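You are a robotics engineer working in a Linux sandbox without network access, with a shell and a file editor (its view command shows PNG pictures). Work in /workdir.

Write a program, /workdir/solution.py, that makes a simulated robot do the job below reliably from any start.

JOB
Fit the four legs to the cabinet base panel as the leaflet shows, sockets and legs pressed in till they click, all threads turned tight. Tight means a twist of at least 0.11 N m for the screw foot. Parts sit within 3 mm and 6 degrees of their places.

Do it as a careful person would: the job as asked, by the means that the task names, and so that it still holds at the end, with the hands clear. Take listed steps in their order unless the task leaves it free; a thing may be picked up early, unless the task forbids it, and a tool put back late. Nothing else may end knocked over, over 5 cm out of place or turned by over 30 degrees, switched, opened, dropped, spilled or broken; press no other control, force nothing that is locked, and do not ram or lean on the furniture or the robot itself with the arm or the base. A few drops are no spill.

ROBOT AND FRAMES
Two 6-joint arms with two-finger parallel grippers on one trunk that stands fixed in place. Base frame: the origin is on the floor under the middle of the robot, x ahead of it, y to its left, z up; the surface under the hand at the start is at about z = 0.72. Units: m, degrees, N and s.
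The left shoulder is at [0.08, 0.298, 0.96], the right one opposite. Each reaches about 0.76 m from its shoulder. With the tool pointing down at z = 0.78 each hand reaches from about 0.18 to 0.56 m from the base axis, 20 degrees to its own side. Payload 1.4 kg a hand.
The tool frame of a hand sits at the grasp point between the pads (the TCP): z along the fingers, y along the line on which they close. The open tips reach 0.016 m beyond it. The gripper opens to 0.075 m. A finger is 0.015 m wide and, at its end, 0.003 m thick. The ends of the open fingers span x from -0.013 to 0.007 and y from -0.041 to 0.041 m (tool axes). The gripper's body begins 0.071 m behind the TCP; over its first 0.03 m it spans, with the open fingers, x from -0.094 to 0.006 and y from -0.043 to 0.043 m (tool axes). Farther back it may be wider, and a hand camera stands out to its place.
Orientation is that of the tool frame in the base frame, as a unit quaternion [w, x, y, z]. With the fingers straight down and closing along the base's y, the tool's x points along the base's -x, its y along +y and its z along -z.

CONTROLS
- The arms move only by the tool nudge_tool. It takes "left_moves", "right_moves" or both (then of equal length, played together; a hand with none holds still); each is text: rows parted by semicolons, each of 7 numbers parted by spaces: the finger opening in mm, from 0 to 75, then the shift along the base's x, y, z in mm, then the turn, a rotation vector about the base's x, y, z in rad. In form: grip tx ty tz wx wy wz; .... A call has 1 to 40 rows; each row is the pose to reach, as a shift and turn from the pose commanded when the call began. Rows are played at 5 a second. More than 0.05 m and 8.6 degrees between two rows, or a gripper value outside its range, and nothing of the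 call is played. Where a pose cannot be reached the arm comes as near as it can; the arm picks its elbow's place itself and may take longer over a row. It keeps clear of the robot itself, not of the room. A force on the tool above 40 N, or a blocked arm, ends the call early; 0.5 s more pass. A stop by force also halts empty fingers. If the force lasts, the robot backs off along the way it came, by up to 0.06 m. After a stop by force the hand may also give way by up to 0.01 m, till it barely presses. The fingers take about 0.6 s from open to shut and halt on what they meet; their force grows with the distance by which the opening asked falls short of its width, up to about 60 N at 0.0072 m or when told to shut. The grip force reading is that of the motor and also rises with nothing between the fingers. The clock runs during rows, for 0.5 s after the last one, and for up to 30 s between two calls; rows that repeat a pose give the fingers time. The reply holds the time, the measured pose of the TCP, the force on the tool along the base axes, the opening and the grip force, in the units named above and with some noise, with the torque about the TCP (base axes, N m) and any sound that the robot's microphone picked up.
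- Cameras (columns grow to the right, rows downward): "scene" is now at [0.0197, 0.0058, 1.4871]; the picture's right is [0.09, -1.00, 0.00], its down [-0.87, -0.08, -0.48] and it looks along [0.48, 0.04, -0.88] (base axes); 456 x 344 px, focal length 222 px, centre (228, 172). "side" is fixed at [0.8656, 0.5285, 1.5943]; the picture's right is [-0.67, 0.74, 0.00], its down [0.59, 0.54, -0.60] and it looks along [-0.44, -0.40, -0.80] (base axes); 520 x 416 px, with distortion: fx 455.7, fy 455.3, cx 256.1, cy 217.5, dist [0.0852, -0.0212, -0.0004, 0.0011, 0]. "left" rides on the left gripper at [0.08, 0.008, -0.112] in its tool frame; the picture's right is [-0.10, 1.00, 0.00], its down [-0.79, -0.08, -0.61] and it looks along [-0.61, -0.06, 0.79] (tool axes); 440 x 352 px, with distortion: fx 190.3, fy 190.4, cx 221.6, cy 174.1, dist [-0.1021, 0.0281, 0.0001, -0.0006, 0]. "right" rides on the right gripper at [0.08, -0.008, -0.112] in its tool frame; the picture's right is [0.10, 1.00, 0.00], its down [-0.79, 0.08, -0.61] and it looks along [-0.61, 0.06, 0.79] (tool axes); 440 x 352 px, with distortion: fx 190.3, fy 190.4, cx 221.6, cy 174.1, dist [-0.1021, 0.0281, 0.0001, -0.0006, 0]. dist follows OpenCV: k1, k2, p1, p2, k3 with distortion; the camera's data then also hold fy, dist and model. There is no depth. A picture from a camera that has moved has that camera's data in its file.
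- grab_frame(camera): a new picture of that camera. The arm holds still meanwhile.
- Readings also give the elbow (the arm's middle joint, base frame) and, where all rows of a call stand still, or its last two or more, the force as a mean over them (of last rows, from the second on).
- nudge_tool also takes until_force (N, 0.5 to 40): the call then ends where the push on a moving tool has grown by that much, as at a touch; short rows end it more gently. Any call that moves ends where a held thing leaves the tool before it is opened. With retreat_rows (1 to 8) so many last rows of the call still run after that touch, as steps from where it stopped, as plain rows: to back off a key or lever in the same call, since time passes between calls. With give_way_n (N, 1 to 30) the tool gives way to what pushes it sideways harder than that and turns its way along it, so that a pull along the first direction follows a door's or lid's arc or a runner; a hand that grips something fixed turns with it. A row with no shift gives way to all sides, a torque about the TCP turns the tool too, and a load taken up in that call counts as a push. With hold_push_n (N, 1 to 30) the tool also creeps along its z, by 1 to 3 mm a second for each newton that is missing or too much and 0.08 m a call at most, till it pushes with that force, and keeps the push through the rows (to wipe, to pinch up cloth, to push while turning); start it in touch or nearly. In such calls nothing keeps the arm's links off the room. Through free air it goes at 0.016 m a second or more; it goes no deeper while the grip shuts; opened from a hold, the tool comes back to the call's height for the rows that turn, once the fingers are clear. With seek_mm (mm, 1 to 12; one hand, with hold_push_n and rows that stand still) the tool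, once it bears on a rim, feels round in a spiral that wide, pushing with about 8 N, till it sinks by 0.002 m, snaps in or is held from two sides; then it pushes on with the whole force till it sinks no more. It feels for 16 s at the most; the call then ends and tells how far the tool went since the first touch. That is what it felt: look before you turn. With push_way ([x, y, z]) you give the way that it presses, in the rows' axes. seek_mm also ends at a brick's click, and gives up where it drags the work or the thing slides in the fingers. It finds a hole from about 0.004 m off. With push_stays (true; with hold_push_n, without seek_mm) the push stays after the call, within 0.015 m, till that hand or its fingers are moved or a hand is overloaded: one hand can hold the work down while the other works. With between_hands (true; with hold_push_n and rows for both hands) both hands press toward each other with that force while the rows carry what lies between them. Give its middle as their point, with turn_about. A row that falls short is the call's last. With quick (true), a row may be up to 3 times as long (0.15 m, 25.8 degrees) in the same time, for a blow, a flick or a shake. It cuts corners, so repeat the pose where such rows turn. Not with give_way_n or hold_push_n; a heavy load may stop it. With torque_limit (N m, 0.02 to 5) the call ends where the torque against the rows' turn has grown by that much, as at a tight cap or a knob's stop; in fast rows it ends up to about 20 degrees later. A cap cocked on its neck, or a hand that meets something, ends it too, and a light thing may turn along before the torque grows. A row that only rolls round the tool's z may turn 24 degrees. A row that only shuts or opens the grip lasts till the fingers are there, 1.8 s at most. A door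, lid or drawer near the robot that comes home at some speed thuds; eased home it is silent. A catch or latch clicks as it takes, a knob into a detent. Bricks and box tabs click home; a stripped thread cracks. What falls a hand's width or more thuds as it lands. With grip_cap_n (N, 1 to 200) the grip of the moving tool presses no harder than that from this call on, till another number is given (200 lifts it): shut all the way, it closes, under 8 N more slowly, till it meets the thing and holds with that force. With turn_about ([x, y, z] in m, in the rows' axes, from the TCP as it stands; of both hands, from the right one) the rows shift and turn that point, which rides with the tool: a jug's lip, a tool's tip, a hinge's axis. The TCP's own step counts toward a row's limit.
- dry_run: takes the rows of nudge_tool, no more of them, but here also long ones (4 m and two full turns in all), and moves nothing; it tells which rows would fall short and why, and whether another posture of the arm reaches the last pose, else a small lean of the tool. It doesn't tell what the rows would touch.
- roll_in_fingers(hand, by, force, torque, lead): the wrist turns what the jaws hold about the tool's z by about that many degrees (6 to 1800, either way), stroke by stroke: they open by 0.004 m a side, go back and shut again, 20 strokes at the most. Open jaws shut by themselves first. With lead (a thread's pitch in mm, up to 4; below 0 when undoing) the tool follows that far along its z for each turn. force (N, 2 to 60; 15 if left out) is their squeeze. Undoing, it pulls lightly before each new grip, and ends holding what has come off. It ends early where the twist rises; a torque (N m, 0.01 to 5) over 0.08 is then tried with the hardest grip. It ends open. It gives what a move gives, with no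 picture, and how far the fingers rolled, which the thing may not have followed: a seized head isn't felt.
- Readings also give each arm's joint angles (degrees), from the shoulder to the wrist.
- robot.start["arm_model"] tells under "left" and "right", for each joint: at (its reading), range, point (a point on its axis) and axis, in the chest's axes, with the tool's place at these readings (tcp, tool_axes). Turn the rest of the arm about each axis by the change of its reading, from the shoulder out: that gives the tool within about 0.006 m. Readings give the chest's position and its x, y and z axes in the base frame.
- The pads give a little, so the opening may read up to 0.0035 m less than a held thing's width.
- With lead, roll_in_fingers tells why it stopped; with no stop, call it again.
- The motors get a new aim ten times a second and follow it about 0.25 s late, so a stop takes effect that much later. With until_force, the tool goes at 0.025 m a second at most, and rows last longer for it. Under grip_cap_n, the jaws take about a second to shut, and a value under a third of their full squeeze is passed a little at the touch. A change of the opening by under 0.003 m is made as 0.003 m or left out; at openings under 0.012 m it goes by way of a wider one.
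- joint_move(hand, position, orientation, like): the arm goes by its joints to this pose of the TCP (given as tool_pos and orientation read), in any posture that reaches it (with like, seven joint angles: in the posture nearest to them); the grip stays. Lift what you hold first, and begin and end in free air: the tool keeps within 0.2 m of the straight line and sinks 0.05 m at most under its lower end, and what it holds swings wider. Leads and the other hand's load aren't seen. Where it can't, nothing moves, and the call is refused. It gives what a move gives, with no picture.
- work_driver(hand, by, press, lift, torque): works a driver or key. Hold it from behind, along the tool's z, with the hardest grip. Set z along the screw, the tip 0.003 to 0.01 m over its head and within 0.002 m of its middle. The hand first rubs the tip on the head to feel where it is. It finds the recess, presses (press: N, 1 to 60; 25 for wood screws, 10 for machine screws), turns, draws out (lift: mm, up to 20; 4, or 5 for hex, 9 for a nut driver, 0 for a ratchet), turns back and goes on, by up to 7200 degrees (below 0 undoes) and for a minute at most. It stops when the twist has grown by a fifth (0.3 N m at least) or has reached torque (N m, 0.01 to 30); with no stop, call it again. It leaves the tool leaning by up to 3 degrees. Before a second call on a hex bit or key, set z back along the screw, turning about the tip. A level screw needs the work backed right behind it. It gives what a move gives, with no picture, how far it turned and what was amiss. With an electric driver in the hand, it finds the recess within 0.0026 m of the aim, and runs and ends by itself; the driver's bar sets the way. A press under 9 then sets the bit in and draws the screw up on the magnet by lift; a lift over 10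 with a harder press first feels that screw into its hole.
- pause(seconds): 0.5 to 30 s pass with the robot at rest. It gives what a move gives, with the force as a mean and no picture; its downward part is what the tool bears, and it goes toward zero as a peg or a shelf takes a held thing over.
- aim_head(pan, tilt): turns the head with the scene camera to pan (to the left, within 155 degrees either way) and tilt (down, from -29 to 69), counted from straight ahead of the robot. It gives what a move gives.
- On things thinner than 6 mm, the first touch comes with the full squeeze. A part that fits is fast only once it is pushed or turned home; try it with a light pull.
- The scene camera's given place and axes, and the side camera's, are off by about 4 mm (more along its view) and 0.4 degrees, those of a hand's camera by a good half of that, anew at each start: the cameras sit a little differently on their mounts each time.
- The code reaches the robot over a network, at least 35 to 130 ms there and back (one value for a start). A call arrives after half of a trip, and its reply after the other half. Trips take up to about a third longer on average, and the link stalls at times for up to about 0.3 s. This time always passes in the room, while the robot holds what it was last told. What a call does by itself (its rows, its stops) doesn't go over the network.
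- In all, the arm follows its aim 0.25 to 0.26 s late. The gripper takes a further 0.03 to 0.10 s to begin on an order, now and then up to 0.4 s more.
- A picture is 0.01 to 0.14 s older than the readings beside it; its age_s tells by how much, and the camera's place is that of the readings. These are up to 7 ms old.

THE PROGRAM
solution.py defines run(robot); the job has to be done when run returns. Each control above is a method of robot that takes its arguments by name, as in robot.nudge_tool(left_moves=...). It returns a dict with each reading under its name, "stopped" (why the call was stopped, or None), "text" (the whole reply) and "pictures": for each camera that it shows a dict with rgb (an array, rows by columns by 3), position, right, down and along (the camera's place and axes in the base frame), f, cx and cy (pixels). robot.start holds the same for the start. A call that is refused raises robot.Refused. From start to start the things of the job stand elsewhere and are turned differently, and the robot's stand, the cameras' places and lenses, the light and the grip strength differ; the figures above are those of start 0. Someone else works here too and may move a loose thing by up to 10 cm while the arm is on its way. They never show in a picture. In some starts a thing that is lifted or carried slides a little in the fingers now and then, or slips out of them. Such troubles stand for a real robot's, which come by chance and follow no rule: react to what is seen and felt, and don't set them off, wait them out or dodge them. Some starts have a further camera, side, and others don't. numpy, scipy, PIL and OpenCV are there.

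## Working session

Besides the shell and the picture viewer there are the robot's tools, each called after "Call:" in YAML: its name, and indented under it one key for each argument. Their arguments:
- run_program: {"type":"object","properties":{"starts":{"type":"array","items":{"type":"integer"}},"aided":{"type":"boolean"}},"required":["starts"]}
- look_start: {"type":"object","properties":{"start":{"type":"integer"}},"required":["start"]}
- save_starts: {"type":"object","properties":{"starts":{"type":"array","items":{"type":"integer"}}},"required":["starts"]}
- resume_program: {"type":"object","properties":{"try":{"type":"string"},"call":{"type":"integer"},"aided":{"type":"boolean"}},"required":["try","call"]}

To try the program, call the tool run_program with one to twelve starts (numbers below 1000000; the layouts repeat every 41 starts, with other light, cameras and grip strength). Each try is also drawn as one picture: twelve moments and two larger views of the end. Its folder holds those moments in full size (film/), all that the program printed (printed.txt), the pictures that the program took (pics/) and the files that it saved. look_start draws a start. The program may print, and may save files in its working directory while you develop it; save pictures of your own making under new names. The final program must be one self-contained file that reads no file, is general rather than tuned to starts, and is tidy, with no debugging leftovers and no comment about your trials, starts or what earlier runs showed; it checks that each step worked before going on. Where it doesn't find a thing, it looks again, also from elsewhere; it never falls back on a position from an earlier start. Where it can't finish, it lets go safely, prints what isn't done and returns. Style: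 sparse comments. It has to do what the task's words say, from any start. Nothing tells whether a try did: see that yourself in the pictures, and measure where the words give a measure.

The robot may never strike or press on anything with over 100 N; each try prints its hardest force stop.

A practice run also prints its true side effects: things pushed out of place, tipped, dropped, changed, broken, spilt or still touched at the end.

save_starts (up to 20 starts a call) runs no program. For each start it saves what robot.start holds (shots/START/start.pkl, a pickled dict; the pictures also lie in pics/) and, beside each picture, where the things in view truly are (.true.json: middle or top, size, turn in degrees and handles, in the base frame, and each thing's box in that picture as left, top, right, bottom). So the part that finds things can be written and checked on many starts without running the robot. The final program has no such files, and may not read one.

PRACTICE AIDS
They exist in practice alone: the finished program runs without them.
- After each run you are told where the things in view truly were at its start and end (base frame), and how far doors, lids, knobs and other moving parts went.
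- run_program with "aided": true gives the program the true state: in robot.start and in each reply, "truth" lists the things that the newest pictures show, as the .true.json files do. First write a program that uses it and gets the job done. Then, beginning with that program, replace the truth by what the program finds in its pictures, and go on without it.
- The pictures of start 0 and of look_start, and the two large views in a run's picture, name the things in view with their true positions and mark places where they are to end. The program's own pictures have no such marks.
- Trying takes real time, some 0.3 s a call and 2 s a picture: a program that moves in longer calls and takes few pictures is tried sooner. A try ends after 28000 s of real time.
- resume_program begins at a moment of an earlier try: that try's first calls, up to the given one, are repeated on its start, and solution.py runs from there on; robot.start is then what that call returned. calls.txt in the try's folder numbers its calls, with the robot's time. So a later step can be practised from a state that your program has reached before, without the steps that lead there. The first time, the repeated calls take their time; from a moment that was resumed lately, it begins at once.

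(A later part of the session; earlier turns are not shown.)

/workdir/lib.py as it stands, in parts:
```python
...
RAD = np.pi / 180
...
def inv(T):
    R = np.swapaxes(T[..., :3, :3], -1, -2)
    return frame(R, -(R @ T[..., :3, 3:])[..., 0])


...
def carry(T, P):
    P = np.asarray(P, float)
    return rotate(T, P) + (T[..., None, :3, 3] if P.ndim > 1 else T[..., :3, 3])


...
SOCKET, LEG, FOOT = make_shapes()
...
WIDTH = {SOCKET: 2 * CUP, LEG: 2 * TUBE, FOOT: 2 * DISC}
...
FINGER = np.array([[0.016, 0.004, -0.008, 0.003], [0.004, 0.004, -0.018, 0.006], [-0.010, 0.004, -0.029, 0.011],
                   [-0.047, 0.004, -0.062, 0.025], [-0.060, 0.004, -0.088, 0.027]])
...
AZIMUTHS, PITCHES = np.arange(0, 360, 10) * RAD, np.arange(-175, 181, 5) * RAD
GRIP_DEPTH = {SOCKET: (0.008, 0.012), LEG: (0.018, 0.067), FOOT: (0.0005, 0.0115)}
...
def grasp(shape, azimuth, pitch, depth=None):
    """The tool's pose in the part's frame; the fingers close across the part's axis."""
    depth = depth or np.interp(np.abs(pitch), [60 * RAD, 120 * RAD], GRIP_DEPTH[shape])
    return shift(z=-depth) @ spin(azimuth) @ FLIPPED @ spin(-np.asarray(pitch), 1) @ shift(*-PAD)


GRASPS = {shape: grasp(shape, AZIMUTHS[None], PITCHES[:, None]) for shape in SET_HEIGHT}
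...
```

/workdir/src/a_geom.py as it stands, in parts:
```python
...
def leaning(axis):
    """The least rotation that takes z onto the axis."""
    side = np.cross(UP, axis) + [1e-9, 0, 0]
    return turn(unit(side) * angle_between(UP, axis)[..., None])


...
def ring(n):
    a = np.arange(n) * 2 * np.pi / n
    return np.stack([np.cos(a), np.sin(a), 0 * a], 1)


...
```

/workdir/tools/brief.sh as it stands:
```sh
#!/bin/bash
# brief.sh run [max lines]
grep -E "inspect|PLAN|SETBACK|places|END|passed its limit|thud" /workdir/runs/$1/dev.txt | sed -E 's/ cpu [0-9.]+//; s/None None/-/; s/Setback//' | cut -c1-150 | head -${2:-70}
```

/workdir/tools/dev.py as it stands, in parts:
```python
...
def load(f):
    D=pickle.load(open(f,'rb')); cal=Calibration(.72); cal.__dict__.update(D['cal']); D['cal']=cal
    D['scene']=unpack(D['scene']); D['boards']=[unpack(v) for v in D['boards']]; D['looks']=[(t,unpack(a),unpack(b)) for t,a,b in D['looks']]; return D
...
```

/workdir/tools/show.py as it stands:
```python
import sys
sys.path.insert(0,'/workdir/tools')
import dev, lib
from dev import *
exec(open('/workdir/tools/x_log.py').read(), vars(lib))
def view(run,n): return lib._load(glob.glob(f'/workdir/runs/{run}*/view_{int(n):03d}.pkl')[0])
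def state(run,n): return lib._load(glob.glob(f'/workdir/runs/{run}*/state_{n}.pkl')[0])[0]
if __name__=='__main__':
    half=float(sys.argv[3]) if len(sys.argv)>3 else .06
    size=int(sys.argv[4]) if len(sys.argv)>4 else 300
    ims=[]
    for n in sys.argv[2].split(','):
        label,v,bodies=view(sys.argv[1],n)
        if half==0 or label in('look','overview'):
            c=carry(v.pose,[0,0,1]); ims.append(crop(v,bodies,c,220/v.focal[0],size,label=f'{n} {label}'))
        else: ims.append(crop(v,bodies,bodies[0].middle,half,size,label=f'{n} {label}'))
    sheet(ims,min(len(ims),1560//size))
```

```bash
cd /workdir; tools/brief.sh 030_start239 60; cat tools/x_dev.py | head -120
```

```text
12 23s places 1 llsff 0:0.98/111 1:0.80/131
23 40s places 2 lff 0:0.99/88 2:0.91/127
31 56s inspect [0.349, 0.085, 0.742] socket[0.35, 0.082, 0.742]/27 0.88 TRUE[-1.7 -0.4 -0.4] tilt 28 est 27.4
39 80s inspect [0.412, -0.289, 0.756] socket[0.416, -0.289, 0.757]/0 0.90 TRUE[ 1.8 -1.   0.2] tilt 0 est 0.0
50 119s inspect [0.469, -0.647, 0.742] leg[0.548, -0.649, 0.736]/90 0.76 TRUE[3.8 0.6 0.5] tilt 90 est 90.0
58 136s inspect [0.307, 0.075, 0.742] -
67 158s places 1  0:0.98/96 1:0.97/101
75 172s places 2  0:0.98/87 2:0.95/121
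82 183s inspect [0.466, -0.647, 0.742] socket[0.473, -0.64, 0.744]/48 0.85 TRUE[ 4.1 -0.8 -0.3] tilt 48 est 47.8
82 183s PLAN right socket[0.35, 0.082, 0.743]/27 -> 2 socket[0.538, -0.033, 0.747]/0 cost 0.83 pitch -15 tool tilts [13, 15]
172 319s PLAN right socket[0.473, -0.64, 0.744]/48 -> None socket[0.26, -0.005, 0.754]/88 cost 4.44 pitch 65 tool tilts [24, 53]
211 383s inspect [0.26, -0.005, 0.742] socket[0.278, -0.01, 0.746]/109 0.86 TRUE[-1.9 -0.6 -1. ] tilt 109 est 108.5
211 383s PLAN left socket[0.278, -0.01, 0.746]/109 -> None socket[0.26, 0.04, 0.754]/88 cost 2.43 pitch 95 tool tilts [14, 7]
251 452s inspect [0.26, 0.04, 0.743] socket[0.261, 0.035, 0.747]/109 0.86 TRUE[-2.4 -2.  -1.1] tilt 109 est 108.9
251 452s PLAN left socket[0.261, 0.035, 0.747]/109 -> None socket[0.26, 0.04, 0.754]/88 cost 2.38 pitch 95 tool tilts [14, 7]
261 480s SETBACK ('the fingers did not close on the socket as they should')
276 508s inspect [0.254, 0.034, 0.743] socket[0.261, 0.034, 0.747]/109 0.86 TRUE[-2.9 -1.6 -1.1] tilt 109 est 109.0
276 508s PLAN left socket[0.261, 0.034, 0.747]/109 -> None socket[0.26, 0.04, 0.754]/88 cost 2.38 pitch 95 tool tilts [14, 7]
312 565s inspect [0.26, 0.04, 0.743] socket[0.263, 0.031, 0.747]/109 0.87 TRUE[-2.8 -2.3 -1.8] tilt 109 est 109.3
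312 565s PLAN left socket[0.263, 0.031, 0.747]/109 -> None socket[0.26, 0.04, 0.754]/88 cost 2.39 pitch 95 tool tilts [14, 7]
324 594s SETBACK ('the fingers did not close on the socket as they should')
339 622s inspect [0.261, 0.035, 0.743] socket[0.265, 0.032, 0.746]/109 0.84 TRUE[-2.6 -1.8 -0.7] tilt 109 est 109.2
339 622s PLAN left socket[0.265, 0.032, 0.746]/109 -> None socket[0.26, 0.04, 0.754]/88 cost 2.39 pitch 95 tool tilts [14, 7]
372 678s inspect [0.26, 0.04, 0.743] socket[0.261, 0.033, 0.747]/109 0.87 TRUE[-2.4 -1.6 -0.9] tilt 109 est 108.9
372 678s PLAN left socket[0.261, 0.033, 0.747]/109 -> None socket[0.26, 0.04, 0.754]/88 cost 2.38 pitch 95 tool tilts [14, 7]
409 736s inspect [0.26, 0.04, 0.743] socket[0.268, 0.034, 0.747]/109 0.89 TRUE[-2.6 -1.1 -0.9] tilt 109 est 109.4
409 736s PLAN left socket[0.268, 0.034, 0.747]/109 -> None socket[0.26, 0.04, 0.754]/88 cost 2.39 pitch 95 tool tilts [14, 7]
421 764s SETBACK ('the fingers did not close on the socket as they should')
436 792s inspect [0.265, 0.038, 0.743] socket[0.27, 0.035, 0.747]/109 0.87 TRUE[-2.7 -1.2 -0.9] tilt 109 est 109.1
436 792s PLAN left socket[0.27, 0.035, 0.747]/109 -> None socket[0.26, 0.04, 0.754]/88 cost 2.38 pitch 95 tool tilts [14, 7]
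475 853s inspect [0.26, 0.04, 0.743] socket[0.263, 0.032, 0.746]/109 0.87 TRUE[-2.4 -1.4 -0.7] tilt 109 est 109.1
475 853s PLAN left socket[0.263, 0.032, 0.746]/109 -> None socket[0.26, 0.04, 0.754]/88 cost 2.38 pitch 95 tool tilts [14, 7]
509 909s inspect [0.26, 0.04, 0.743] socket[0.26, 0.031, 0.747]/109 0.83 TRUE[-2.1 -2.  -1.1] tilt 109 est 108.6
509 909s PLAN left socket[0.26, 0.031, 0.747]/109 -> None socket[0.26, 0.04, 0.754]/88 cost 2.32 pitch 90 tool tilts [19, 2]
547 969s inspect [0.26, 0.04, 0.743] socket[0.259, 0.03, 0.747]/109 0.89 TRUE[-2.6 -1.5 -0.9] tilt 109 est 109.0
547 969s PLAN left socket[0.259, 0.03, 0.747]/109 -> None socket[0.26, 0.04, 0.754]/88 cost 2.35 pitch 90 tool tilts [19, 2]
580 1025s inspect [0.26, 0.04, 0.743] socket[0.26, 0.034, 0.746]/109 0.88 TRUE[-2.5 -1.5 -0.7] tilt 109 est 109.2
580 1025s PLAN left socket[0.26, 0.034, 0.746]/109 -> None socket[0.26, 0.04, 0.754]/88 cost 2.39 pitch 95 tool tilts [14, 7]
590 1053s SETBACK ('the fingers did not close on the socket as they should')
606 1082s places 1 llsff 0:0.92/151 1:0.79/131
614 1095s places 2 lff 0:0.99/89 2:0.91/127
621 1105s inspect [0.417, -0.291, 0.756] socket[0.416, -0.289, 0.758]/0 0.89 TRUE[ 1.1 -0.9 -0.4] tilt 0 est 0.0
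629 1130s inspect [0.249, 0.034, 0.742] socket[0.258, 0.035, 0.747]/109 0.88 TRUE[-2.5 -1.  -1.5] tilt 109 est 109.1
643 1165s inspect [0.506, -0.649, 0.742] leg[0.549, -0.649, 0.736]/90 0.85 TRUE[2.4 0.5 0.6] tilt 90 est 90.0
643 1165s PLAN left socket[0.258, 0.035, 0.747]/109 -> None socket[0.26, 0.04, 0.755]/88 cost 2.38 pitch 90 tool tilts [19, 2]
682 1227s inspect [0.26, 0.04, 0.743] socket[0.265, 0.035, 0.748]/109 0.87 TRUE[-1.9 -1.5 -2.1] tilt 109 est 108.9
682 1227s PLAN left socket[0.265, 0.035, 0.748]/109 -> None socket[0.26, 0.04, 0.755]/88 cost 2.38 pitch 95 tool tilts [14, 7]
698 1259s SETBACK ('the fingers did not close on the socket as they should')
713 1288s inspect [0.261, 0.034, 0.743] socket[0.266, 0.034, 0.747]/109 0.87 TRUE[-2.1 -1.8 -1.3] tilt 109 est 109.0
713 1288s PLAN left socket[0.266, 0.034, 0.747]/109 -> None socket[0.26, 0.04, 0.755]/88 cost 2.38 pitch 95 tool tilts [14, 7]
747 1343s inspect [0.26, 0.04, 0.743] socket[0.253, 0.031, 0.747]/109 0.89 TRUE[-2.9 -1.6 -1. ] tilt 109 est 109.1
747 1343s PLAN left socket[0.253, 0.031, 0.747]/109 -> None socket[0.26, 0.04, 0.755]/88 cost 2.36 pitch 90 tool tilts [19, 2]
777 1394s inspect [0.26, 0.04, 0.743] socket[0.261, 0.033, 0.748]/109 0.86 TRUE[-2.2 -2.1 -1.9] tilt 109 est 109.2
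777 1394s PLAN left socket[0.261, 0.033, 0.748]/109 -> None socket[0.26, 0.04, 0.755]/88 cost 2.39 pitch 95 tool tilts [14, 7]
789 1422s SETBACK ('the fingers did not close on the socket as they should')
804 1450s inspect [0.254, 0.034, 0.743] socket[0.262, 0.034, 0.747]/109 0.87 TRUE[-2.7 -1.5 -1. ] tilt 109 est 109.2
804 1450s PLAN left socket[0.262, 0.034, 0.747]/109 -> None socket[0.26, 0.04, 0.755]/88 cost 2.39 pitch 95 tool tilts [14, 7]
837 1505s inspect [0.26, 0.04, 0.743] socket[0.254, 0.032, 0.747]/109 0.87 TRUE[-2.9 -1.4 -0.9] tilt 109 est 109.3
837 1505s PLAN left socket[0.254, 0.032, 0.747]/109 -> None socket[0.26, 0.04, 0.755]/88 cost 2.37 pitch 90 tool tilts [19, 2]
869 1558s inspect [0.26, 0.04, 0.743] socket[0.269, 0.034, 0.748]/109 0.88 TRUE[-2.6 -1.6 -1.4] tilt 109 est 109.4


import functools, os, time
_log, _rig, _last_view = None, None, [None]


def note(*a):
    global _log
    _log = _log or open('dev.txt', 'w')
    print(f'{_rig.robot.count} {_rig.last["time_s"]:.0f}s' if _rig else '', *a, file=_log, flush=True)


def mg(A, B):
    return (gap(A, B) * np.repeat([1000, 1 / RAD], 3)).round(1)


def desc(b):
    return f'{b.shape.name}{b.middle.round(3).tolist()}/{angle_between(b.axis, UP) / RAD:.0f}' if b else None


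def keep(label, view, bodies):
    _dump((label, view, [Body(b.shape, b.pose) for b in bodies]), f'view_{view.call:03d}.pkl')


def things():
    for n, k, o in _rig.robot.log[::-1]:
        if isinstance(o, dict) and 'truth' in o:
            return o['truth']
    return []


def true_rel(body):
    """truth minus estimate of the middle, both relative to the panel"""
    T = things()
    p = [t for t in T if 'panel' in t['name']]
    c = [t for t in T if body.shape.name in t['name'].split()[-1]]
    if not p or not c:
        return ''
    P = shift(*p[0]['centre']) @ shift(z=0.009) @ spin(p[0]['yaw'] * RAD)
    E = _rig.calibration.slab(0).pose
    if dot(P[:3, 0], E[:3, 0]) < 0:
        P = P @ spin(np.pi)
    d = [(carry(E @ inv(P), t['centre']) - body.middle, t) for t in c]
    d, t = min(d, key=lambda x: np.linalg.norm(x[0]))
    return f"TRUE{(d * 1000).round(1)} tilt {t['tilt']} est {angle_between(body.axis, UP) / RAD:.1f}"


def wrap(owner, name):
    def deco(f):
        old = getattr(owner, name) if owner else globals()[name]
        new = functools.wraps(old)(lambda *a, **k: f(old, *a, **k))
        setattr(owner, name, new) if owner else globals().__setitem__(name, new)
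    return deco


def shares(view):
    return ' '.join(f'{i}:{share(h):.2f}/{h[1]:.0f}' for i, h in view.support.items())


@wrap(Rig, 'call')
def _(old, rig, name, **k):
    global _rig
    _rig = rig
    r = old(rig, name, **k)
    if r.get('stopped') or r.get('heard'):
        side = 'left' if 'left_moves' in k else 'right'
        note('  !', {a: b for a, b in k.items() if 'moves' not in a}, str(r.get('stopped'))[:110], r.get('heard'), r.get(side + '_contact_force'))
    return r


@wrap(Arm, 'snap')
def _(old, arm, *a, **k):
    v = old(arm, *a, **k)
    v.call = arm.rig.robot.count
    _last_view[0] = v
    keep('look', v, arm.rig.bodies() + v.held)
    low = [i for i, h in v.support.items() if share(h) < 0.6]
    if low:
        note('  look', shares(v))
    return v


@wrap(Rig, 'overview')
def _(old, rig):
    s = old(rig)
    s.view.call = rig.robot.count
    keep('overview', s.view, rig.bodies())
    note('overview', shares(s.view), 'missing', [x.name for x in rig.missing()])
    return s


@wrap(None, 'check_places')
def _(old, rig, slab, places):
    n = len(rig.parts)
    old(rig, slab, places)
    note('places', slab, ''.join(p.shape.name[0] for p in rig.parts[n:]), shares(_last_view[0]))


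@wrap(None, 'inspect')
def _(old, rig, place):
    n, t0 = len(rig.parts), time.time()
    old(rig, place)
    b = rig.parts[-1] if len(rig.parts) > n else None
    note('inspect', place.round(3).tolist(), desc(b), b and f'{share(support(b, _last_view, rig.bodies(b))):.2f} {true_rel(b)}')
    keep('inspect', _last_view[0], [b] if b else [Body(FOOT, shift(*place))])


@wrap(None, 'plan')
def _(old, rig, shape):
    t0 = time.process_time()
    m = old(rig, shape)
    if isinstance(m, Push):
        note('PLAN push', m.arm.side, desc(m.part), f'cost {m.cost:.2f}', m.path[[0, -1], :3, 3].round(3).tolist())
        return m
    tilt = [round(angle_between((b.pose @ m.hold)[:3, 2], -UP) / RAD) for b in (m.part, m.goal)]
    pitch = np.arctan2(-m.hold[2, 0], -m.hold[2, 2]) / RAD
    note('PLAN', m.arm.side, desc(m.part), '->', m.goal.seat, desc(m.goal), f'cost {m.cost:.2f} pitch {pitch:.0f} tool tilts {tilt} cpu {time.process_time() - t0:.1f}')
    return m
```

```bash
cd /workdir/tools; cat > t80.py <<'E'
from show import *
from scipy.spatial import ConvexHull
for shape in (SOCKET, FOOT):
    P=shape.corners
    # centre of mass guess
    for com in ([0,0,-0.019],[0,0,-0.016],[0,0,-0.0135]):
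        com=np.array(com)
        H=ConvexHull(P)
        seen=[]
        for eq,s in zip(H.equations,H.simplices):
            n,d=eq[:3],eq[3]
            on=P[np.abs(P@n+d)<1e-4]
            proj=com-(com@n+d)*n
            B=leaning(n)[:, :2] if leaning(n).ndim==2 else None
            q=(on-proj)@B
            m=(q@ring(72)[:,:2].T).max(0).min()
            if m>-0.0002:
                key=(round(np.degrees(np.arccos(-n[2]))),round(np.degrees(np.arctan2(abs(n[1]),abs(n[0])))/5)*5,round(m*1000,1))
                if key not in seen: seen.append(key)
        print(shape.name,com,sorted(seen))
E
python3 t80.py; cat ../src/a_geom.py | sed -n 1,222p
```

```text
socket [ 0.    0.   -0.02] [(0, 0, np.float64(4.0)), (29, 90, np.float64(5.6)), (52, 0, np.float64(2.3)), (97, 90, np.float64(7.2)), (108, 0, np.float64(7.3)), (117, 45, np.float64(0.0)), (117, 55, np.float64(0.8)), (120, 35, np.float64(2.9)), (180, 0, np.float64(20.0))]
socket [ 0.    0.   -0.02] [(0, 0, np.float64(4.0)), (29, 90, np.float64(7.1)), (52, 0, np.float64(4.3)), (97, 90, np.float64(9.6)), (108, 0, np.float64(5.6)), (115, 10, np.float64(0.6)), (117, 45, np.float64(0.0)), (117, 55, np.float64(1.8)), (120, 35, np.float64(3.3)), (180, 0, np.float64(20.0))]
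socket [ 0.    0.   -0.01] [(0, 0, np.float64(4.0)), (29, 90, np.float64(8.3)), (42, 10, np.float64(-0.1)), (52, 0, np.float64(5.9)), (97, 90, np.float64(7.9)), (108, 0, np.float64(4.2)), (115, 10, np.float64(1.7)), (117, 45, np.float64(0.0)), (117, 55, np.float64(2.6)), (120, 35, np.float64(2.0)), (180, 0, np.float64(20.0))]
foot [ 0.    0.   -0.02] [(0, 0, np.float64(7.9)), (58, 10, np.float64(2.7)), (58, 35, np.float64(2.7)), (58, 55, np.float64(2.7)), (58, 80, np.float64(2.7)), (180, 0, np.float64(22.7))]
foot [ 0.    0.   -0.02] [(0, 0, np.float64(7.9)), (25, 10, np.float64(0.5)), (25, 35, np.float64(0.5)), (25, 55, np.float64(0.5)), (25, 80, np.float64(0.5)), (58, 10, np.float64(3.0)), (58, 35, np.float64(3.0)), (58, 55, np.float64(3.0)), (58, 80, np.float64(3.0)), (180, 0, np.float64(22.7))]
foot [ 0.    0.   -0.01] [(0, 0, np.float64(7.9)), (25, 10, np.float64(1.1)), (25, 35, np.float64(1.1)), (25, 55, np.float64(1.1)), (25, 80, np.float64(1.1)), (58, 10, np.float64(3.2)), (58, 35, np.float64(3.2)), (58, 55, np.float64(3.2)), (58, 80, np.float64(3.2)), (180, 0, np.float64(22.7))]
"""Fit four sockets, four legs and four screw feet to the cabinet base panel."""
from copy import copy
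from itertools import permutations, product

import cv2
import numpy as np

RAD = np.pi / 180
UP = np.array([0.0, 0.0, 1.0])


# ---------------------------------------------------------------- geometry

def unit(v):
    return v / np.maximum(np.linalg.norm(v, axis=-1, keepdims=True), 1e-12)


def dot(a, b):
    return (a * b).sum(-1)


def turn(w):
    """Rotation matrices of rotation vectors."""
    w = np.asarray(w, float)
    angle = np.linalg.norm(w, axis=-1)[..., None, None]
    k = np.cross(np.eye(3), unit(w)[..., None, :])
    return np.eye(3) + np.sin(angle) * k + (1 - np.cos(angle)) * (k @ k)


def rotvec(R):
    return cv2.Rodrigues(np.ascontiguousarray(R[:3, :3]))[0].ravel()


def frame(R=np.eye(3), p=(0.0, 0.0, 0.0)):
    R, p = np.asarray(R, float), np.asarray(p, float)
    T = np.zeros(np.broadcast_shapes(R.shape[:-2], p.shape[:-1]) + (4, 4))
    T[..., :3, :3], T[..., :3, 3], T[..., 3, 3] = R, p, 1
    return T


def shift(x=0.0, y=0.0, z=0.0):
    return frame(p=np.stack(np.broadcast_arrays(x, y, z), -1))


def spin(angle, axis=2):
    return frame(turn(np.multiply.outer(angle, np.eye(3)[axis])))


def swing(w, point):
    """Turn by the rotation vector w about a point."""
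    R = turn(w)
    return frame(R, point - (R @ np.asarray(point)[..., None])[..., 0])


def inv(T):
    R = np.swapaxes(T[..., :3, :3], -1, -2)
    return frame(R, -(R @ T[..., :3, 3:])[..., 0])


def rotate(T, P):
    return np.asarray(P, float) @ np.swapaxes(T[..., :3, :3], -1, -2)


def carry(T, P):
    P = np.asarray(P, float)
    return rotate(T, P) + (T[..., None, :3, 3] if P.ndim > 1 else T[..., :3, 3])


def nudged(T, x):
    """T shifted by x[:3] and turned in place by x[3:], both in the outer axes."""
    return frame(turn(x[..., 3:]) @ T[..., :3, :3], T[..., :3, 3] + x[..., :3])


def gap(A, B):
    """The six numbers that nudge A onto B."""
    return np.r_[B[:3, 3] - A[:3, 3], rotvec(B[:3, :3] @ A[:3, :3].T)]


def angle_between(a, b):
    return np.arccos(np.clip(dot(unit(a), unit(b)), -1, 1))


def leaning(axis):
    """The least rotation that takes z onto the axis."""
    side = np.cross(UP, axis) + [1e-9, 0, 0]
    return turn(unit(side) * angle_between(UP, axis)[..., None])


def from_quaternion(q):
    q = unit(np.asarray(q, float))
    return turn(unit(q[1:]) * 2 * np.arctan2(np.linalg.norm(q[1:]), q[0]))


def ring(n):
    a = np.arange(n) * 2 * np.pi / n
    return np.stack([np.cos(a), np.sin(a), 0 * a], 1)


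def ball_of_axes(step, most):
    """Directions about step apart, up to the angle most from upright."""
    out = [UP[None]]
    for lean in np.arange(step, most + 1e-6, step):
        around = ring(max(1, round(2 * np.pi * np.sin(lean) / step)))
        out.append(np.sin(lean) * around + np.cos(lean) * UP)
    return np.vstack(out)


class Solid:
    """A cylinder (half has one number) or box (two) between two heights of its own frame."""

    def __init__(self, half, low, high, at=(0.0, 0.0), flare=0.0):
        self.round, self.flare = np.isscalar(half), flare
        self.half = np.array([half, half] if self.round else half, float)
        self.middle = np.array([*at, (low + high) / 2])
        self.size = np.r_[self.half, (high - low) / 2]

    def distance(self, P):
        d = np.abs(P - self.middle)
        if self.round:
            d = np.stack([np.hypot(d[..., 0], d[..., 1]), d[..., 2]], -1) - self.size[1:]
        else:
            d = d - self.size
        return np.linalg.norm(np.maximum(d, 0), axis=-1) + np.minimum(d.max(-1), 0)

    def hides(self, P, eye, slack=0.0):
        """Whether the solid, shrunk by slack, lies between the points and the eye."""
        o, d, size = P - self.middle, eye - P + 1e-12, self.size - slack
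        a, b = (-size - o) / d, (size - o) / d
        near = np.maximum(np.minimum(a, b).max(-1), 0)
        far = np.minimum(np.maximum(a, b).min(-1), 1)
        if self.round:
            o, d = o[..., :2], d[..., :2]
            dd = dot(d, d)
            mid = -dot(o, d) / dd
            reach = mid ** 2 - (dot(o, o) - size[0] ** 2) / dd
            root = np.sqrt(np.maximum(reach, 0))
            near, far = np.maximum(near, mid - root), np.minimum(far, mid + root)
        return near < far

    def corners(self):
        around = ring(16) if self.round else np.array([[1, 1, 0], [1, -1, 0], [-1, -1, 0], [-1, 1, 0]])
        return np.vstack([(around + s * UP) * self.size for s in (-1, 1)]) + self.middle


# ---------------------------------------------------------------- arm model

class Chain:
    """Closed-form kinematics. Joints: heading, shoulder, elbow, pitch, side bend, roll."""

    LIMITS = np.array([[-140, -80, 39, -84, -80, -114], [140, 110, 170, 84, 80, 114]]) * RAD
    SOFTNESS = np.array([0.24, 0.24, 0.25, 1.9, 2.0, 1.9]) * RAD

    def __init__(self, model, chest):
        point, axis = np.array(model['point']), unit(np.array(model['axis']) + 1e-12)
        at, tcp, axes = np.array(model['at']) * RAD, np.array(model['tcp']), np.array(model['tool_axes'])
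        self.base = np.array([point[0, 0], point[0, 1], point[1, 2]]) + chest
        self.offset = np.linalg.norm((point[1] - point[0])[:2])
        upper, fore = point[3] - point[1], point[4] - point[3]
        self.upper, self.fore = np.linalg.norm(upper), np.linalg.norm(fore)
        self.crook = at[3] - angle_between(upper, fore)
        wrist = point[5] + axis[5] * dot(point[6] - point[5], axis[5])
        self.neck = np.linalg.norm(wrist - point[4])
        self.reach = axes @ (tcp - wrist) * [1, 0, 1]

    def forward(self, q):
        """Tool pose, and a point and the axis of each joint."""
        head, shoulder, elbow, pitch, bend, roll = np.moveaxis(q, -1, 0)[..., None]
        out = np.concatenate([np.cos(head), np.sin(head), 0 * head], -1)
        side = np.cross(UP, out)

        def way(a):
            return np.sin(a) * out + np.cos(a) * UP

        s = self.base + self.offset * out
        e = s + self.upper * way(shoulder)
        f = e + self.fore * way(shoulder + elbow - self.crook)
        d = way(shoulder + elbow + pitch)
        w = f + self.neck * d
        z = np.cos(bend) * d + np.sin(bend) * side
        x0 = np.cross(side, d)
        x = np.cos(roll) * x0 + np.sin(roll) * np.cross(z, x0)
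        R = np.stack([x, np.cross(z, x), z], -1)
        points = np.stack([self.base + 0 * s, s, e, f, w, w], -2)
        axes = np.stack([UP + 0 * s, side, side, side, -x0, z], -2)
        return frame(R, w + R @ self.reach), points, axes

    def inverse(self, T):
        R = T[..., :3, :3]
        x, z = R[..., 0], R[..., 2]
        w = T[..., :3, 3] - R @ self.reach - self.base
        out = unit(w * [1, 1, 0])
        side = np.cross(UP, out)
        slope = np.arctan2(-dot(z, out), -z[..., 2]) + np.pi
        r = dot(w, out) - self.offset - self.neck * np.sin(slope)
        h = w[..., 2] - self.neck * np.cos(slope)
        cos = (r * r + h * h - self.upper ** 2 - self.fore ** 2) / (2 * self.upper * self.fore)
        fold = np.arccos(np.clip(cos, -1, 1))
        shoulder = np.arctan2(r, h) - np.arctan2(self.fore * np.sin(fold), self.upper + self.fore * np.cos(fold))
        elbow = fold + self.crook
        x0 = np.cross(side, np.sin(slope)[..., None] * out + np.cos(slope)[..., None] * UP)
        roll = np.arctan2(dot(x, np.cross(z, x0)), dot(x, x0))
        return np.stack([np.arctan2(w[..., 1], w[..., 0]), shoulder, elbow, slope - shoulder - elbow,
                         np.arcsin(np.clip(dot(z, side), -1, 1)), roll], -1)

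    def slack(self, q):
        """Angle to the nearest joint limit; below zero the pose is out of reach."""
        return np.minimum(q - self.LIMITS[0], self.LIMITS[1] - q).min(-1)

    def give(self, q, point):
        """How far each joint yields for each newton with which the hand presses down at a point."""
        _, points, axes = self.forward(q)
        return dot(np.cross(point - points, -UP), axes) * self.SOFTNESS

    def gravity(self, T, points, axes):
        """Rough weight moment at each joint, N m."""
        centres = [(points[..., 1, :] + points[..., 2, :]) / 2, (points[..., 2, :] + points[..., 3, :]) / 2,
                   points[..., 3, :], points[..., 4, :], carry(T, [-0.03, 0, -0.1])]
        moment = 0
        for k, (weight, centre) in enumerate(zip((13, 10, 5, 4, 8), centres)):
            lever = np.cross(centre[..., None, :] - points, -UP)
            moment = moment + weight * dot(lever, axes) * (np.arange(6) <= k + 1)
        return moment
```

```bash
cd /workdir; cat tools/plansim.py; grep -h "PLAN [a-z]* socket" runs/02[3-9]*/dev.txt runs/030*/dev.txt | grep -v 239 | sed -E 's/.*socket\[[^]]*\]\/([0-9]+) -> ([0-9None]+) socket\[[^]]*\]\/([0-9]+) cost ([0-9.]+) pitch (-?[0-9]+).*/\1 \3 \5/' | awk '{t=int(($1+5)/10)*10; print t, $2, $3}' | sort -n -k1,1 -k2,2 -k3,3 | uniq -c | awk '{printf "%s:[%s->%s p%s]  ", $1,$2,$3,$4}'
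```

```text
from cases import *
import lib
class R:
    def __init__(s,st): s.start=st
def scene(n,seed):
    rng=np.random.default_rng(seed+100*n); st=start(n); rig=Rig(R(st)); cal=rig.calibration; T=truth(n)
    panel=[t for t in T if 'panel' in t['name']][0]; boards=sorted([t for t in T if 'parts board' in t['name']],key=lambda t:-t['centre'][1])
    if len(boards)<2 or sum(t['name'] in KIND for t in T)<12: return None
    for i,t in enumerate([panel]+boards): cal.place_slab(i,[*t['centre'][:2],t['yaw']*RAD])
    v=View(st['pictures']['scene']); rig.leaflet=cal.slab(0).surface[:,0].max()+.015,cal.slab(0).middle[1]
    y=round(boards[0]['centre'][1]*20)/20-.35
    rig.area=np.array([[0,1,y+.62],[0,-1,.60-y]])
    for t in T:
        if t['name'] not in KIND: continue
        shape=KIND[t['name']]; c=np.array(t['centre']); opts=[]
        for a in (np.arange(0,360,5)*RAD if t['tilt']>3 else [0]):
            for sp in ([t['yaw']*RAD] if t['tilt']<=3 else [0,np.pi/2] if shape is SOCKET else [0]):
                Rm=(spin(a)@spin(t['tilt']*RAD,1)@spin(sp))[:3,:3]; b=Body(shape,frame(Rm,c-Rm@shape.middle))
                g=min([s.distance(b.surface).min() for s in cal.slabs()]+[1])
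                opts.append((min(g,0)*1000 if shape is not SOCKET else -abs(g)*1000,a,b))
        best=max(o[0] for o in opts); opts=[o for o in opts if o[0]>best-.7]
        if shape is LEG and len(opts)>1 and seed<2: opts=[o for o in opts if np.cos(o[1]-t['yaw']*RAD-seed*np.pi)>.995] or opts
        b=opts[rng.integers(len(opts))][2]
        rig.parts.append(Part(shape,b.pose,cal,rig.slab_under(c)))
    return rig
def f(a):
    n,seed=a; rig=scene(n,seed); out=[]; t0=time.process_time()
    if rig is None: return f'{n} incomplete'
    try:
        for k in range(22):
            shape=next((s for s in SET_HEIGHT if rig.open_seats(s)),None)
            if shape is None: break
            m=plan(rig,shape); rig.parts.remove(m.part); rig.parts.append(m.goal)
            if m.goal.seat is None: out.append(f'{m.part.shape.name[0].upper()}{angle_between(m.goal.axis,UP)/RAD:.0f}:{m.cost:.0f}')
            elif m.cost>3.5: out.append(f'{shape.name[0]}:{m.cost:.0f}')
            if shape is FOOT and m.goal.seat is not None:
                r=best_stroke(rig,m.goal)
                if r[3]<80*RAD: out.append(f'stroke{r[3]/RAD:.0f}')
        else: out.append('LOOP')
    except Setback as e: out.append(repr(e))
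    return f"{n}/{seed} {' '.join(out)} ({time.process_time()-t0:.0f}s)"
if __name__=='__main__':
    from multiprocessing import Pool
    print('; '.join(Pool(2).map(f,[(n,s) for s in eval(sys.argv[2]) for n in eval(sys.argv[1])],1)))
4:[0->0 p-10]  2:[0->0 p-5]  64:[0->0 p0]  2:[0->0 p5]  2:[0->0 p10]  3:[0->0 p15]  8:[0->0 p20]  19:[0->0 p25]  2:[0->0 p30]  5:[0->0 p35]  1:[0->0 p40]  1:[10->0 p-10]  1:[10->0 p0]  4:[10->0 p5]  1:[10->0 p10]  2:[10->0 p15]  1:[10->0 p20]  1:[10->0 p25]  1:[10->0 p30]  3:[10->0 p35]  1:[10->0 p40]  1:[20->0 p-5]  1:[20->0 p0]  1:[20->0 p5]  1:[20->0 p25]  1:[20->0 p35]  1:[30->0 p-40]  2:[30->0 p-25]  1:[30->0 p-20]  2:[30->0 p-15]  2:[30->0 p-10]  7:[30->0 p-5]  1:[30->0 p0]  1:[30->0 p10]  1:[30->0 p15]  2:[30->0 p20]  2:[30->0 p25]  2:[30->0 p30]  1:[30->0 p45]  3:[30->0 p55]  1:[40->0 p-20]  3:[40->0 p-15]  3:[40->0 p-10]  1:[40->0 p-5]  1:[40->0 p5]  1:[40->0 p15]  1:[40->0 p25]  1:[40->0 p50]  1:[40->0 p55]  1:[40->88 p75]  1:[50->0 p-35]  1:[50->0 p30]  1:[50->0 p40]  1:[50->0 p45]  1:[50->88 p65]  1:[100->0 p55]  6:[110->88 p90]  22:[110->88 p95]  
```

```bash
cd /workdir/tools; cat > t81.py <<'E'
from show import *
def pinches(shape, tools, m=0.002):
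    x, y, z = np.moveaxis(carry(inv(tools), shape.rims[0]), -1, 0)
    near, far = (np.interp(-z, -FINGER[:, 0], FINGER[:, k]) for k in (1, 2))
    return ((np.abs(y) > WIDTH[shape] / 2 + 0.001) & (z < FINGER[0, 0] + m) & (x < near + m) & (x > far - m)).any(-1)
for i,p in enumerate(PITCHES):
    out=[]
    for m in (0,0.002):
        out.append(pinches(SOCKET,GRASPS[SOCKET][i],m).mean())
    best=[d for d in np.arange(0.002,0.0141,0.001) if not pinches(SOCKET,grasp(SOCKET,AZIMUTHS,p,d),0.002).any()]
    print(round(p/RAD),np.round(out,2),'depth now',round(1000*np.interp(abs(p),[60*RAD,120*RAD],GRIP_DEPTH[SOCKET]),1),'max free',round(1000*max(best,default=0)))
E
python3 t81.py
```

```text
-175 [1. 1.] depth now 12.0 max free 0
-170 [1. 1.] depth now 12.0 max free 0
-165 [1. 1.] depth now 12.0 max free 0
-160 [1. 1.] depth now 12.0 max free 0
-155 [1. 1.] depth now 12.0 max free 0
-150 [1. 1.] depth now 12.0 max free 0
-145 [1. 1.] depth now 12.0 max free 0
-140 [1. 1.] depth now 12.0 max free 0
-135 [1. 1.] depth now 12.0 max free 0
-130 [1. 1.] depth now 12.0 max free 0
-125 [1. 1.] depth now 12.0 max free 0
-120 [1. 1.] depth now 12.0 max free 0
-115 [1. 1.] depth now 11.7 max free 0
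-110 [1. 1.] depth now 11.3 max free 0
-105 [1. 1.] depth now 11.0 max free 0
-100 [1. 1.] depth now 10.7 max free 0
-95 [1. 1.] depth now 10.3 max free 0
-90 [1. 1.] depth now 10.0 max free 0
-85 [1. 1.] depth now 9.7 max free 0
-80 [1. 1.] depth now 9.3 max free 0
-75 [1. 1.] depth now 9.0 max free 0
-70 [1. 1.] depth now 8.7 max free 2
-65 [0.61 1.  ] depth now 8.3 max free 5
-60 [0.   0.25] depth now 8.0 max free 7
-55 [0. 0.] depth now 8.0 max free 10
-50 [0. 0.] depth now 8.0 max free 10
-45 [0. 0.] depth now 8.0 max free 10
-40 [0. 0.] depth now 8.0 max free 9
-35 [0. 0.] depth now 8.0 max free 9
-30 [0. 0.] depth now 8.0 max free 9
-25 [0. 0.] depth now 8.0 max free 9
-20 [0. 0.] depth now 8.0 max free 9
-15 [0. 0.] depth now 8.0 max free 10
-10 [0. 0.] depth now 8.0 max free 10
-5 [0. 0.] depth now 8.0 max free 11
0 [0. 0.] depth now 8.0 max free 11
5 [0. 0.] depth now 8.0 max free 10
10 [0. 0.] depth now 8.0 max free 10
15 [0. 0.] depth now 8.0 max free 9
20 [0. 0.] depth now 8.0 max free 9
25 [0. 0.] depth now 8.0 max free 8
30 [0. 0.] depth now 8.0 max free 8
35 [0. 0.] depth now 8.0 max free 8
40 [0. 0.] depth now 8.0 max free 8
45 [0. 0.] depth now 8.0 max free 8
50 [0. 0.] depth now 8.0 max free 9
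55 [0. 0.] depth now 8.0 max free 9
60 [0. 0.] depth now 8.0 max free 9
65 [0. 0.] depth now 8.3 max free 10
70 [0. 0.] depth now 8.7 max free 11
75 [0. 0.] depth now 9.0 max free 11
80 [0. 0.] depth now 9.3 max free 12
85 [0. 0.] depth now 9.7 max free 13
90 [0. 0.] depth now 10.0 max free 14
95 [0. 0.] depth now 10.3 max free 12
100 [0.   0.44] depth now 10.7 max free 10
105 [0.56 1.  ] depth now 11.0 max free 7
110 [1. 1.] depth now 11.3 max free 5
115 [1. 1.] depth now 11.7 max free 2
120 [1. 1.] depth now 12.0 max free 0
125 [1. 1.] depth now 12.0 max free 0
130 [1. 1.] depth now 12.0 max free 0
135 [1. 1.] depth now 12.0 max free 0
140 [1. 1.] depth now 12.0 max free 0
145 [1. 1.] depth now 12.0 max free 0
150 [1. 1.] depth now 12.0 max free 0
155 [1. 1.] depth now 12.0 max free 0
160 [1. 1.] depth now 12.0 max free 0
165 [1. 1.] depth now 12.0 max free 0
170 [1. 1.] depth now 12.0 max free 0
175 [1. 1.] depth now 12.0 max free 0
180 [1. 1.] depth now 12.0 max free 0
```

```bash
cd /workdir; sed -n '/^251 /,/^330 /p' runs/030_start239/dev.txt | cut -c1-200 | head -50; cd tools; cat > t82.py <<'E'
from show import *
import pickle
log=pickle.load(open('/workdir/runs/030_start239/log.pkl','rb'))
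for i,(n,k,o) in enumerate(log):
    if 'grip_cap_n' in k and isinstance(o,dict) and i<1000:
        s='left' if 'left_moves' in k else 'right'
        print(i+1,s,k[s+'_moves'][:8],o[s+'_gripper_width'],o[s+'_grasp_force'])
E
python3 t82.py; python3 show.py 030_start239 256,259,260 0.05 420; ls ../runs/030_start239/view_2[56]*
```

```text
251 452s inspect [0.26, 0.04, 0.743] socket[0.261, 0.035, 0.747]/109 0.86 TRUE[-2.4 -2.  -1.1] tilt 109 est 108.9
251 452s -- state 251 real 573
251 452s PLAN left socket[0.261, 0.035, 0.747]/109 -> None socket[0.26, 0.04, 0.754]/88 cost 2.38 pitch 95 tool tilts [14, 7] cpu 9.5
254 471s   confirm True 0.83/95 [-0.4 -0.2 -0.4  0.  -0.   0.2] TRUE[-2.  -1.7 -0.8] tilt 109 est 108.9
259 477s   confirm True 0.80/76 [ 0.2 -0.1 -0.1  0.2  0.3 -0.2] TRUE[-2.2 -1.7 -0.7] tilt 109 est 109.2
261 480s SETBACK Setback('the fingers did not close on the socket as they should')
261 480s   push (empty) 2
267 492s -- state 267 real 612
270 497s overview 0:0.96/279 1:0.96/139 2:0.95/160 missing ['socket']
276 508s inspect [0.254, 0.034, 0.743] socket[0.261, 0.034, 0.747]/109 0.86 TRUE[-2.9 -1.6 -1.1] tilt 109 est 109.0
276 508s -- state 276 real 631
276 508s PLAN left socket[0.261, 0.034, 0.747]/109 -> None socket[0.26, 0.04, 0.754]/88 cost 2.38 pitch 95 tool tilts [14, 7] cpu 9.7
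279 528s   confirm True 0.84/95 [-0.3 -0.  -0.4 -0.  -0.4  0.1] TRUE[-2.5 -1.5 -0.6] tilt 109 est 108.8
284 533s   confirm True 0.81/77 [ 0.2 -0.2 -0.1  0.5  0.1 -0.1] TRUE[-2.7 -1.2 -0.6] tilt 109 est 109.3
291 540s   in hand True 0.81/68 [-0.9  0.3 -0.6 -0.2  0.   0. ] w 39.5 0:0.90/90 1:0.85/52 TRUE[-3.1 -0.   0.1] tilt 109 est 109.1
294 544s   in hand True 0.77/69 [-0.   0.1  0.   0.4 -0.  -0. ] w 39.5 0:0.95/111 1:0.83/31 TRUE[-3.4 -0.3  0. ] tilt 89 est 88.9
302 554s   push 2  [ 0.  -0.5  4.5] -> [-0.2 -0.1  0.8  0.1 -0.1  0.1] F [-0.6  0.2  1.6]
312 565s inspect [0.26, 0.04, 0.743] socket[0.263, 0.031, 0.747]/109 0.87 TRUE[-2.8 -2.3 -1.8] tilt 109 est 109.3
312 565s -- state 312 real 699
312 565s PLAN left socket[0.263, 0.031, 0.747]/109 -> None socket[0.26, 0.04, 0.754]/88 cost 2.39 pitch 95 tool tilts [14, 7] cpu 8.8
315 584s   confirm True 0.82/94 [ 0.  -0.7 -0.6 -0.3 -0.1  0.1] TRUE[-2.7 -1.6 -1.1] tilt 109 est 109.0
322 591s   confirm True 0.82/77 [ 0.1 -0.2 -0.5  0.2  0.1 -0. ] TRUE[-2.7 -1.4 -0.6] tilt 109 est 109.2
324 594s SETBACK Setback('the fingers did not close on the socket as they should')
324 594s   push (empty) 2
330 606s -- state 330 real 737
100 right 0.00000  0.0405 50.7
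189 right 0.00000  0.0405 50.7
229 left 0.00000  0.0398 50.4
261 left 0.00000  0.0442 51.0
265 left 61.00000 0.0612 0.1
288 left 0.00000  0.0395 51.3
324 left 0.00000  0.044 51.3
328 left 61.00000 0.061 0.0
349 left 0.00000  0.0395 50.9
385 left 0.00000  0.0395 50.8
421 left 0.00000  0.0437 51.4
425 left 61.00000 0.0607 0.0
452 left 0.00000  0.0395 51.0
487 left 0.00000  0.0395 51.2
524 left 0.00000  0.0395 51.0
557 left 0.00000  0.0395 51.0
590 left 0.00000  0.0437 51.1
594 left 61.00000 0.0607 0.1
657 left 0.00000  0.0395 50.7
698 left 0.00000  0.045 51.2
702 left 61.00000 0.061 0.0
725 left 0.00000  0.0395 51.2
757 left 0.00000  0.0395 50.5
789 left 0.00000  0.0437 50.4
793 left 61.00000 0.0607 0.0
814 left 0.00000  0.0395 50.7
847 left 0.00000  0.0393 50.6
883 left 0.00000  0.0435 50.8
921 left 0.00000  0.0435 50.9
957 left 0.00000  0.0395 50.8
990 left 0.00000  0.0435 51.5
../runs/030_start239/view_251.pkl
../runs/030_start239/view_254.pkl
../runs/030_start239/view_259.pklTraceback (most recent call last):
  File "/workdir/tools/show.py", line 13, in <module>
    label,v,bodies=view(sys.argv[1],n)
                   ~~~~^^^^^^^^^^^^^^^
  File "/workdir/tools/show.py", line 6, in view
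    def view(run,n): return lib._load(glob.glob(f'/workdir/runs/{run}*/view_{int(n):03d}.pkl')[0])
                                      ~~~~~~~~~~~~~~~~~~~~~~~~~~~~~~~~~~~~~~~~~~~~~~~~~~~~~~~~^^^
IndexError: list index out of range
```

```bash
cd /workdir/tools; python3 show.py 030_start239 254,259,284,291 0.06 390; ls ../v | head
```

```text
a.png
b.png
c.png
d.png
legcand.pkl
legset.pkl
legtrue.pkl
mean_left.png
mean_right.png
t1.pkl
```

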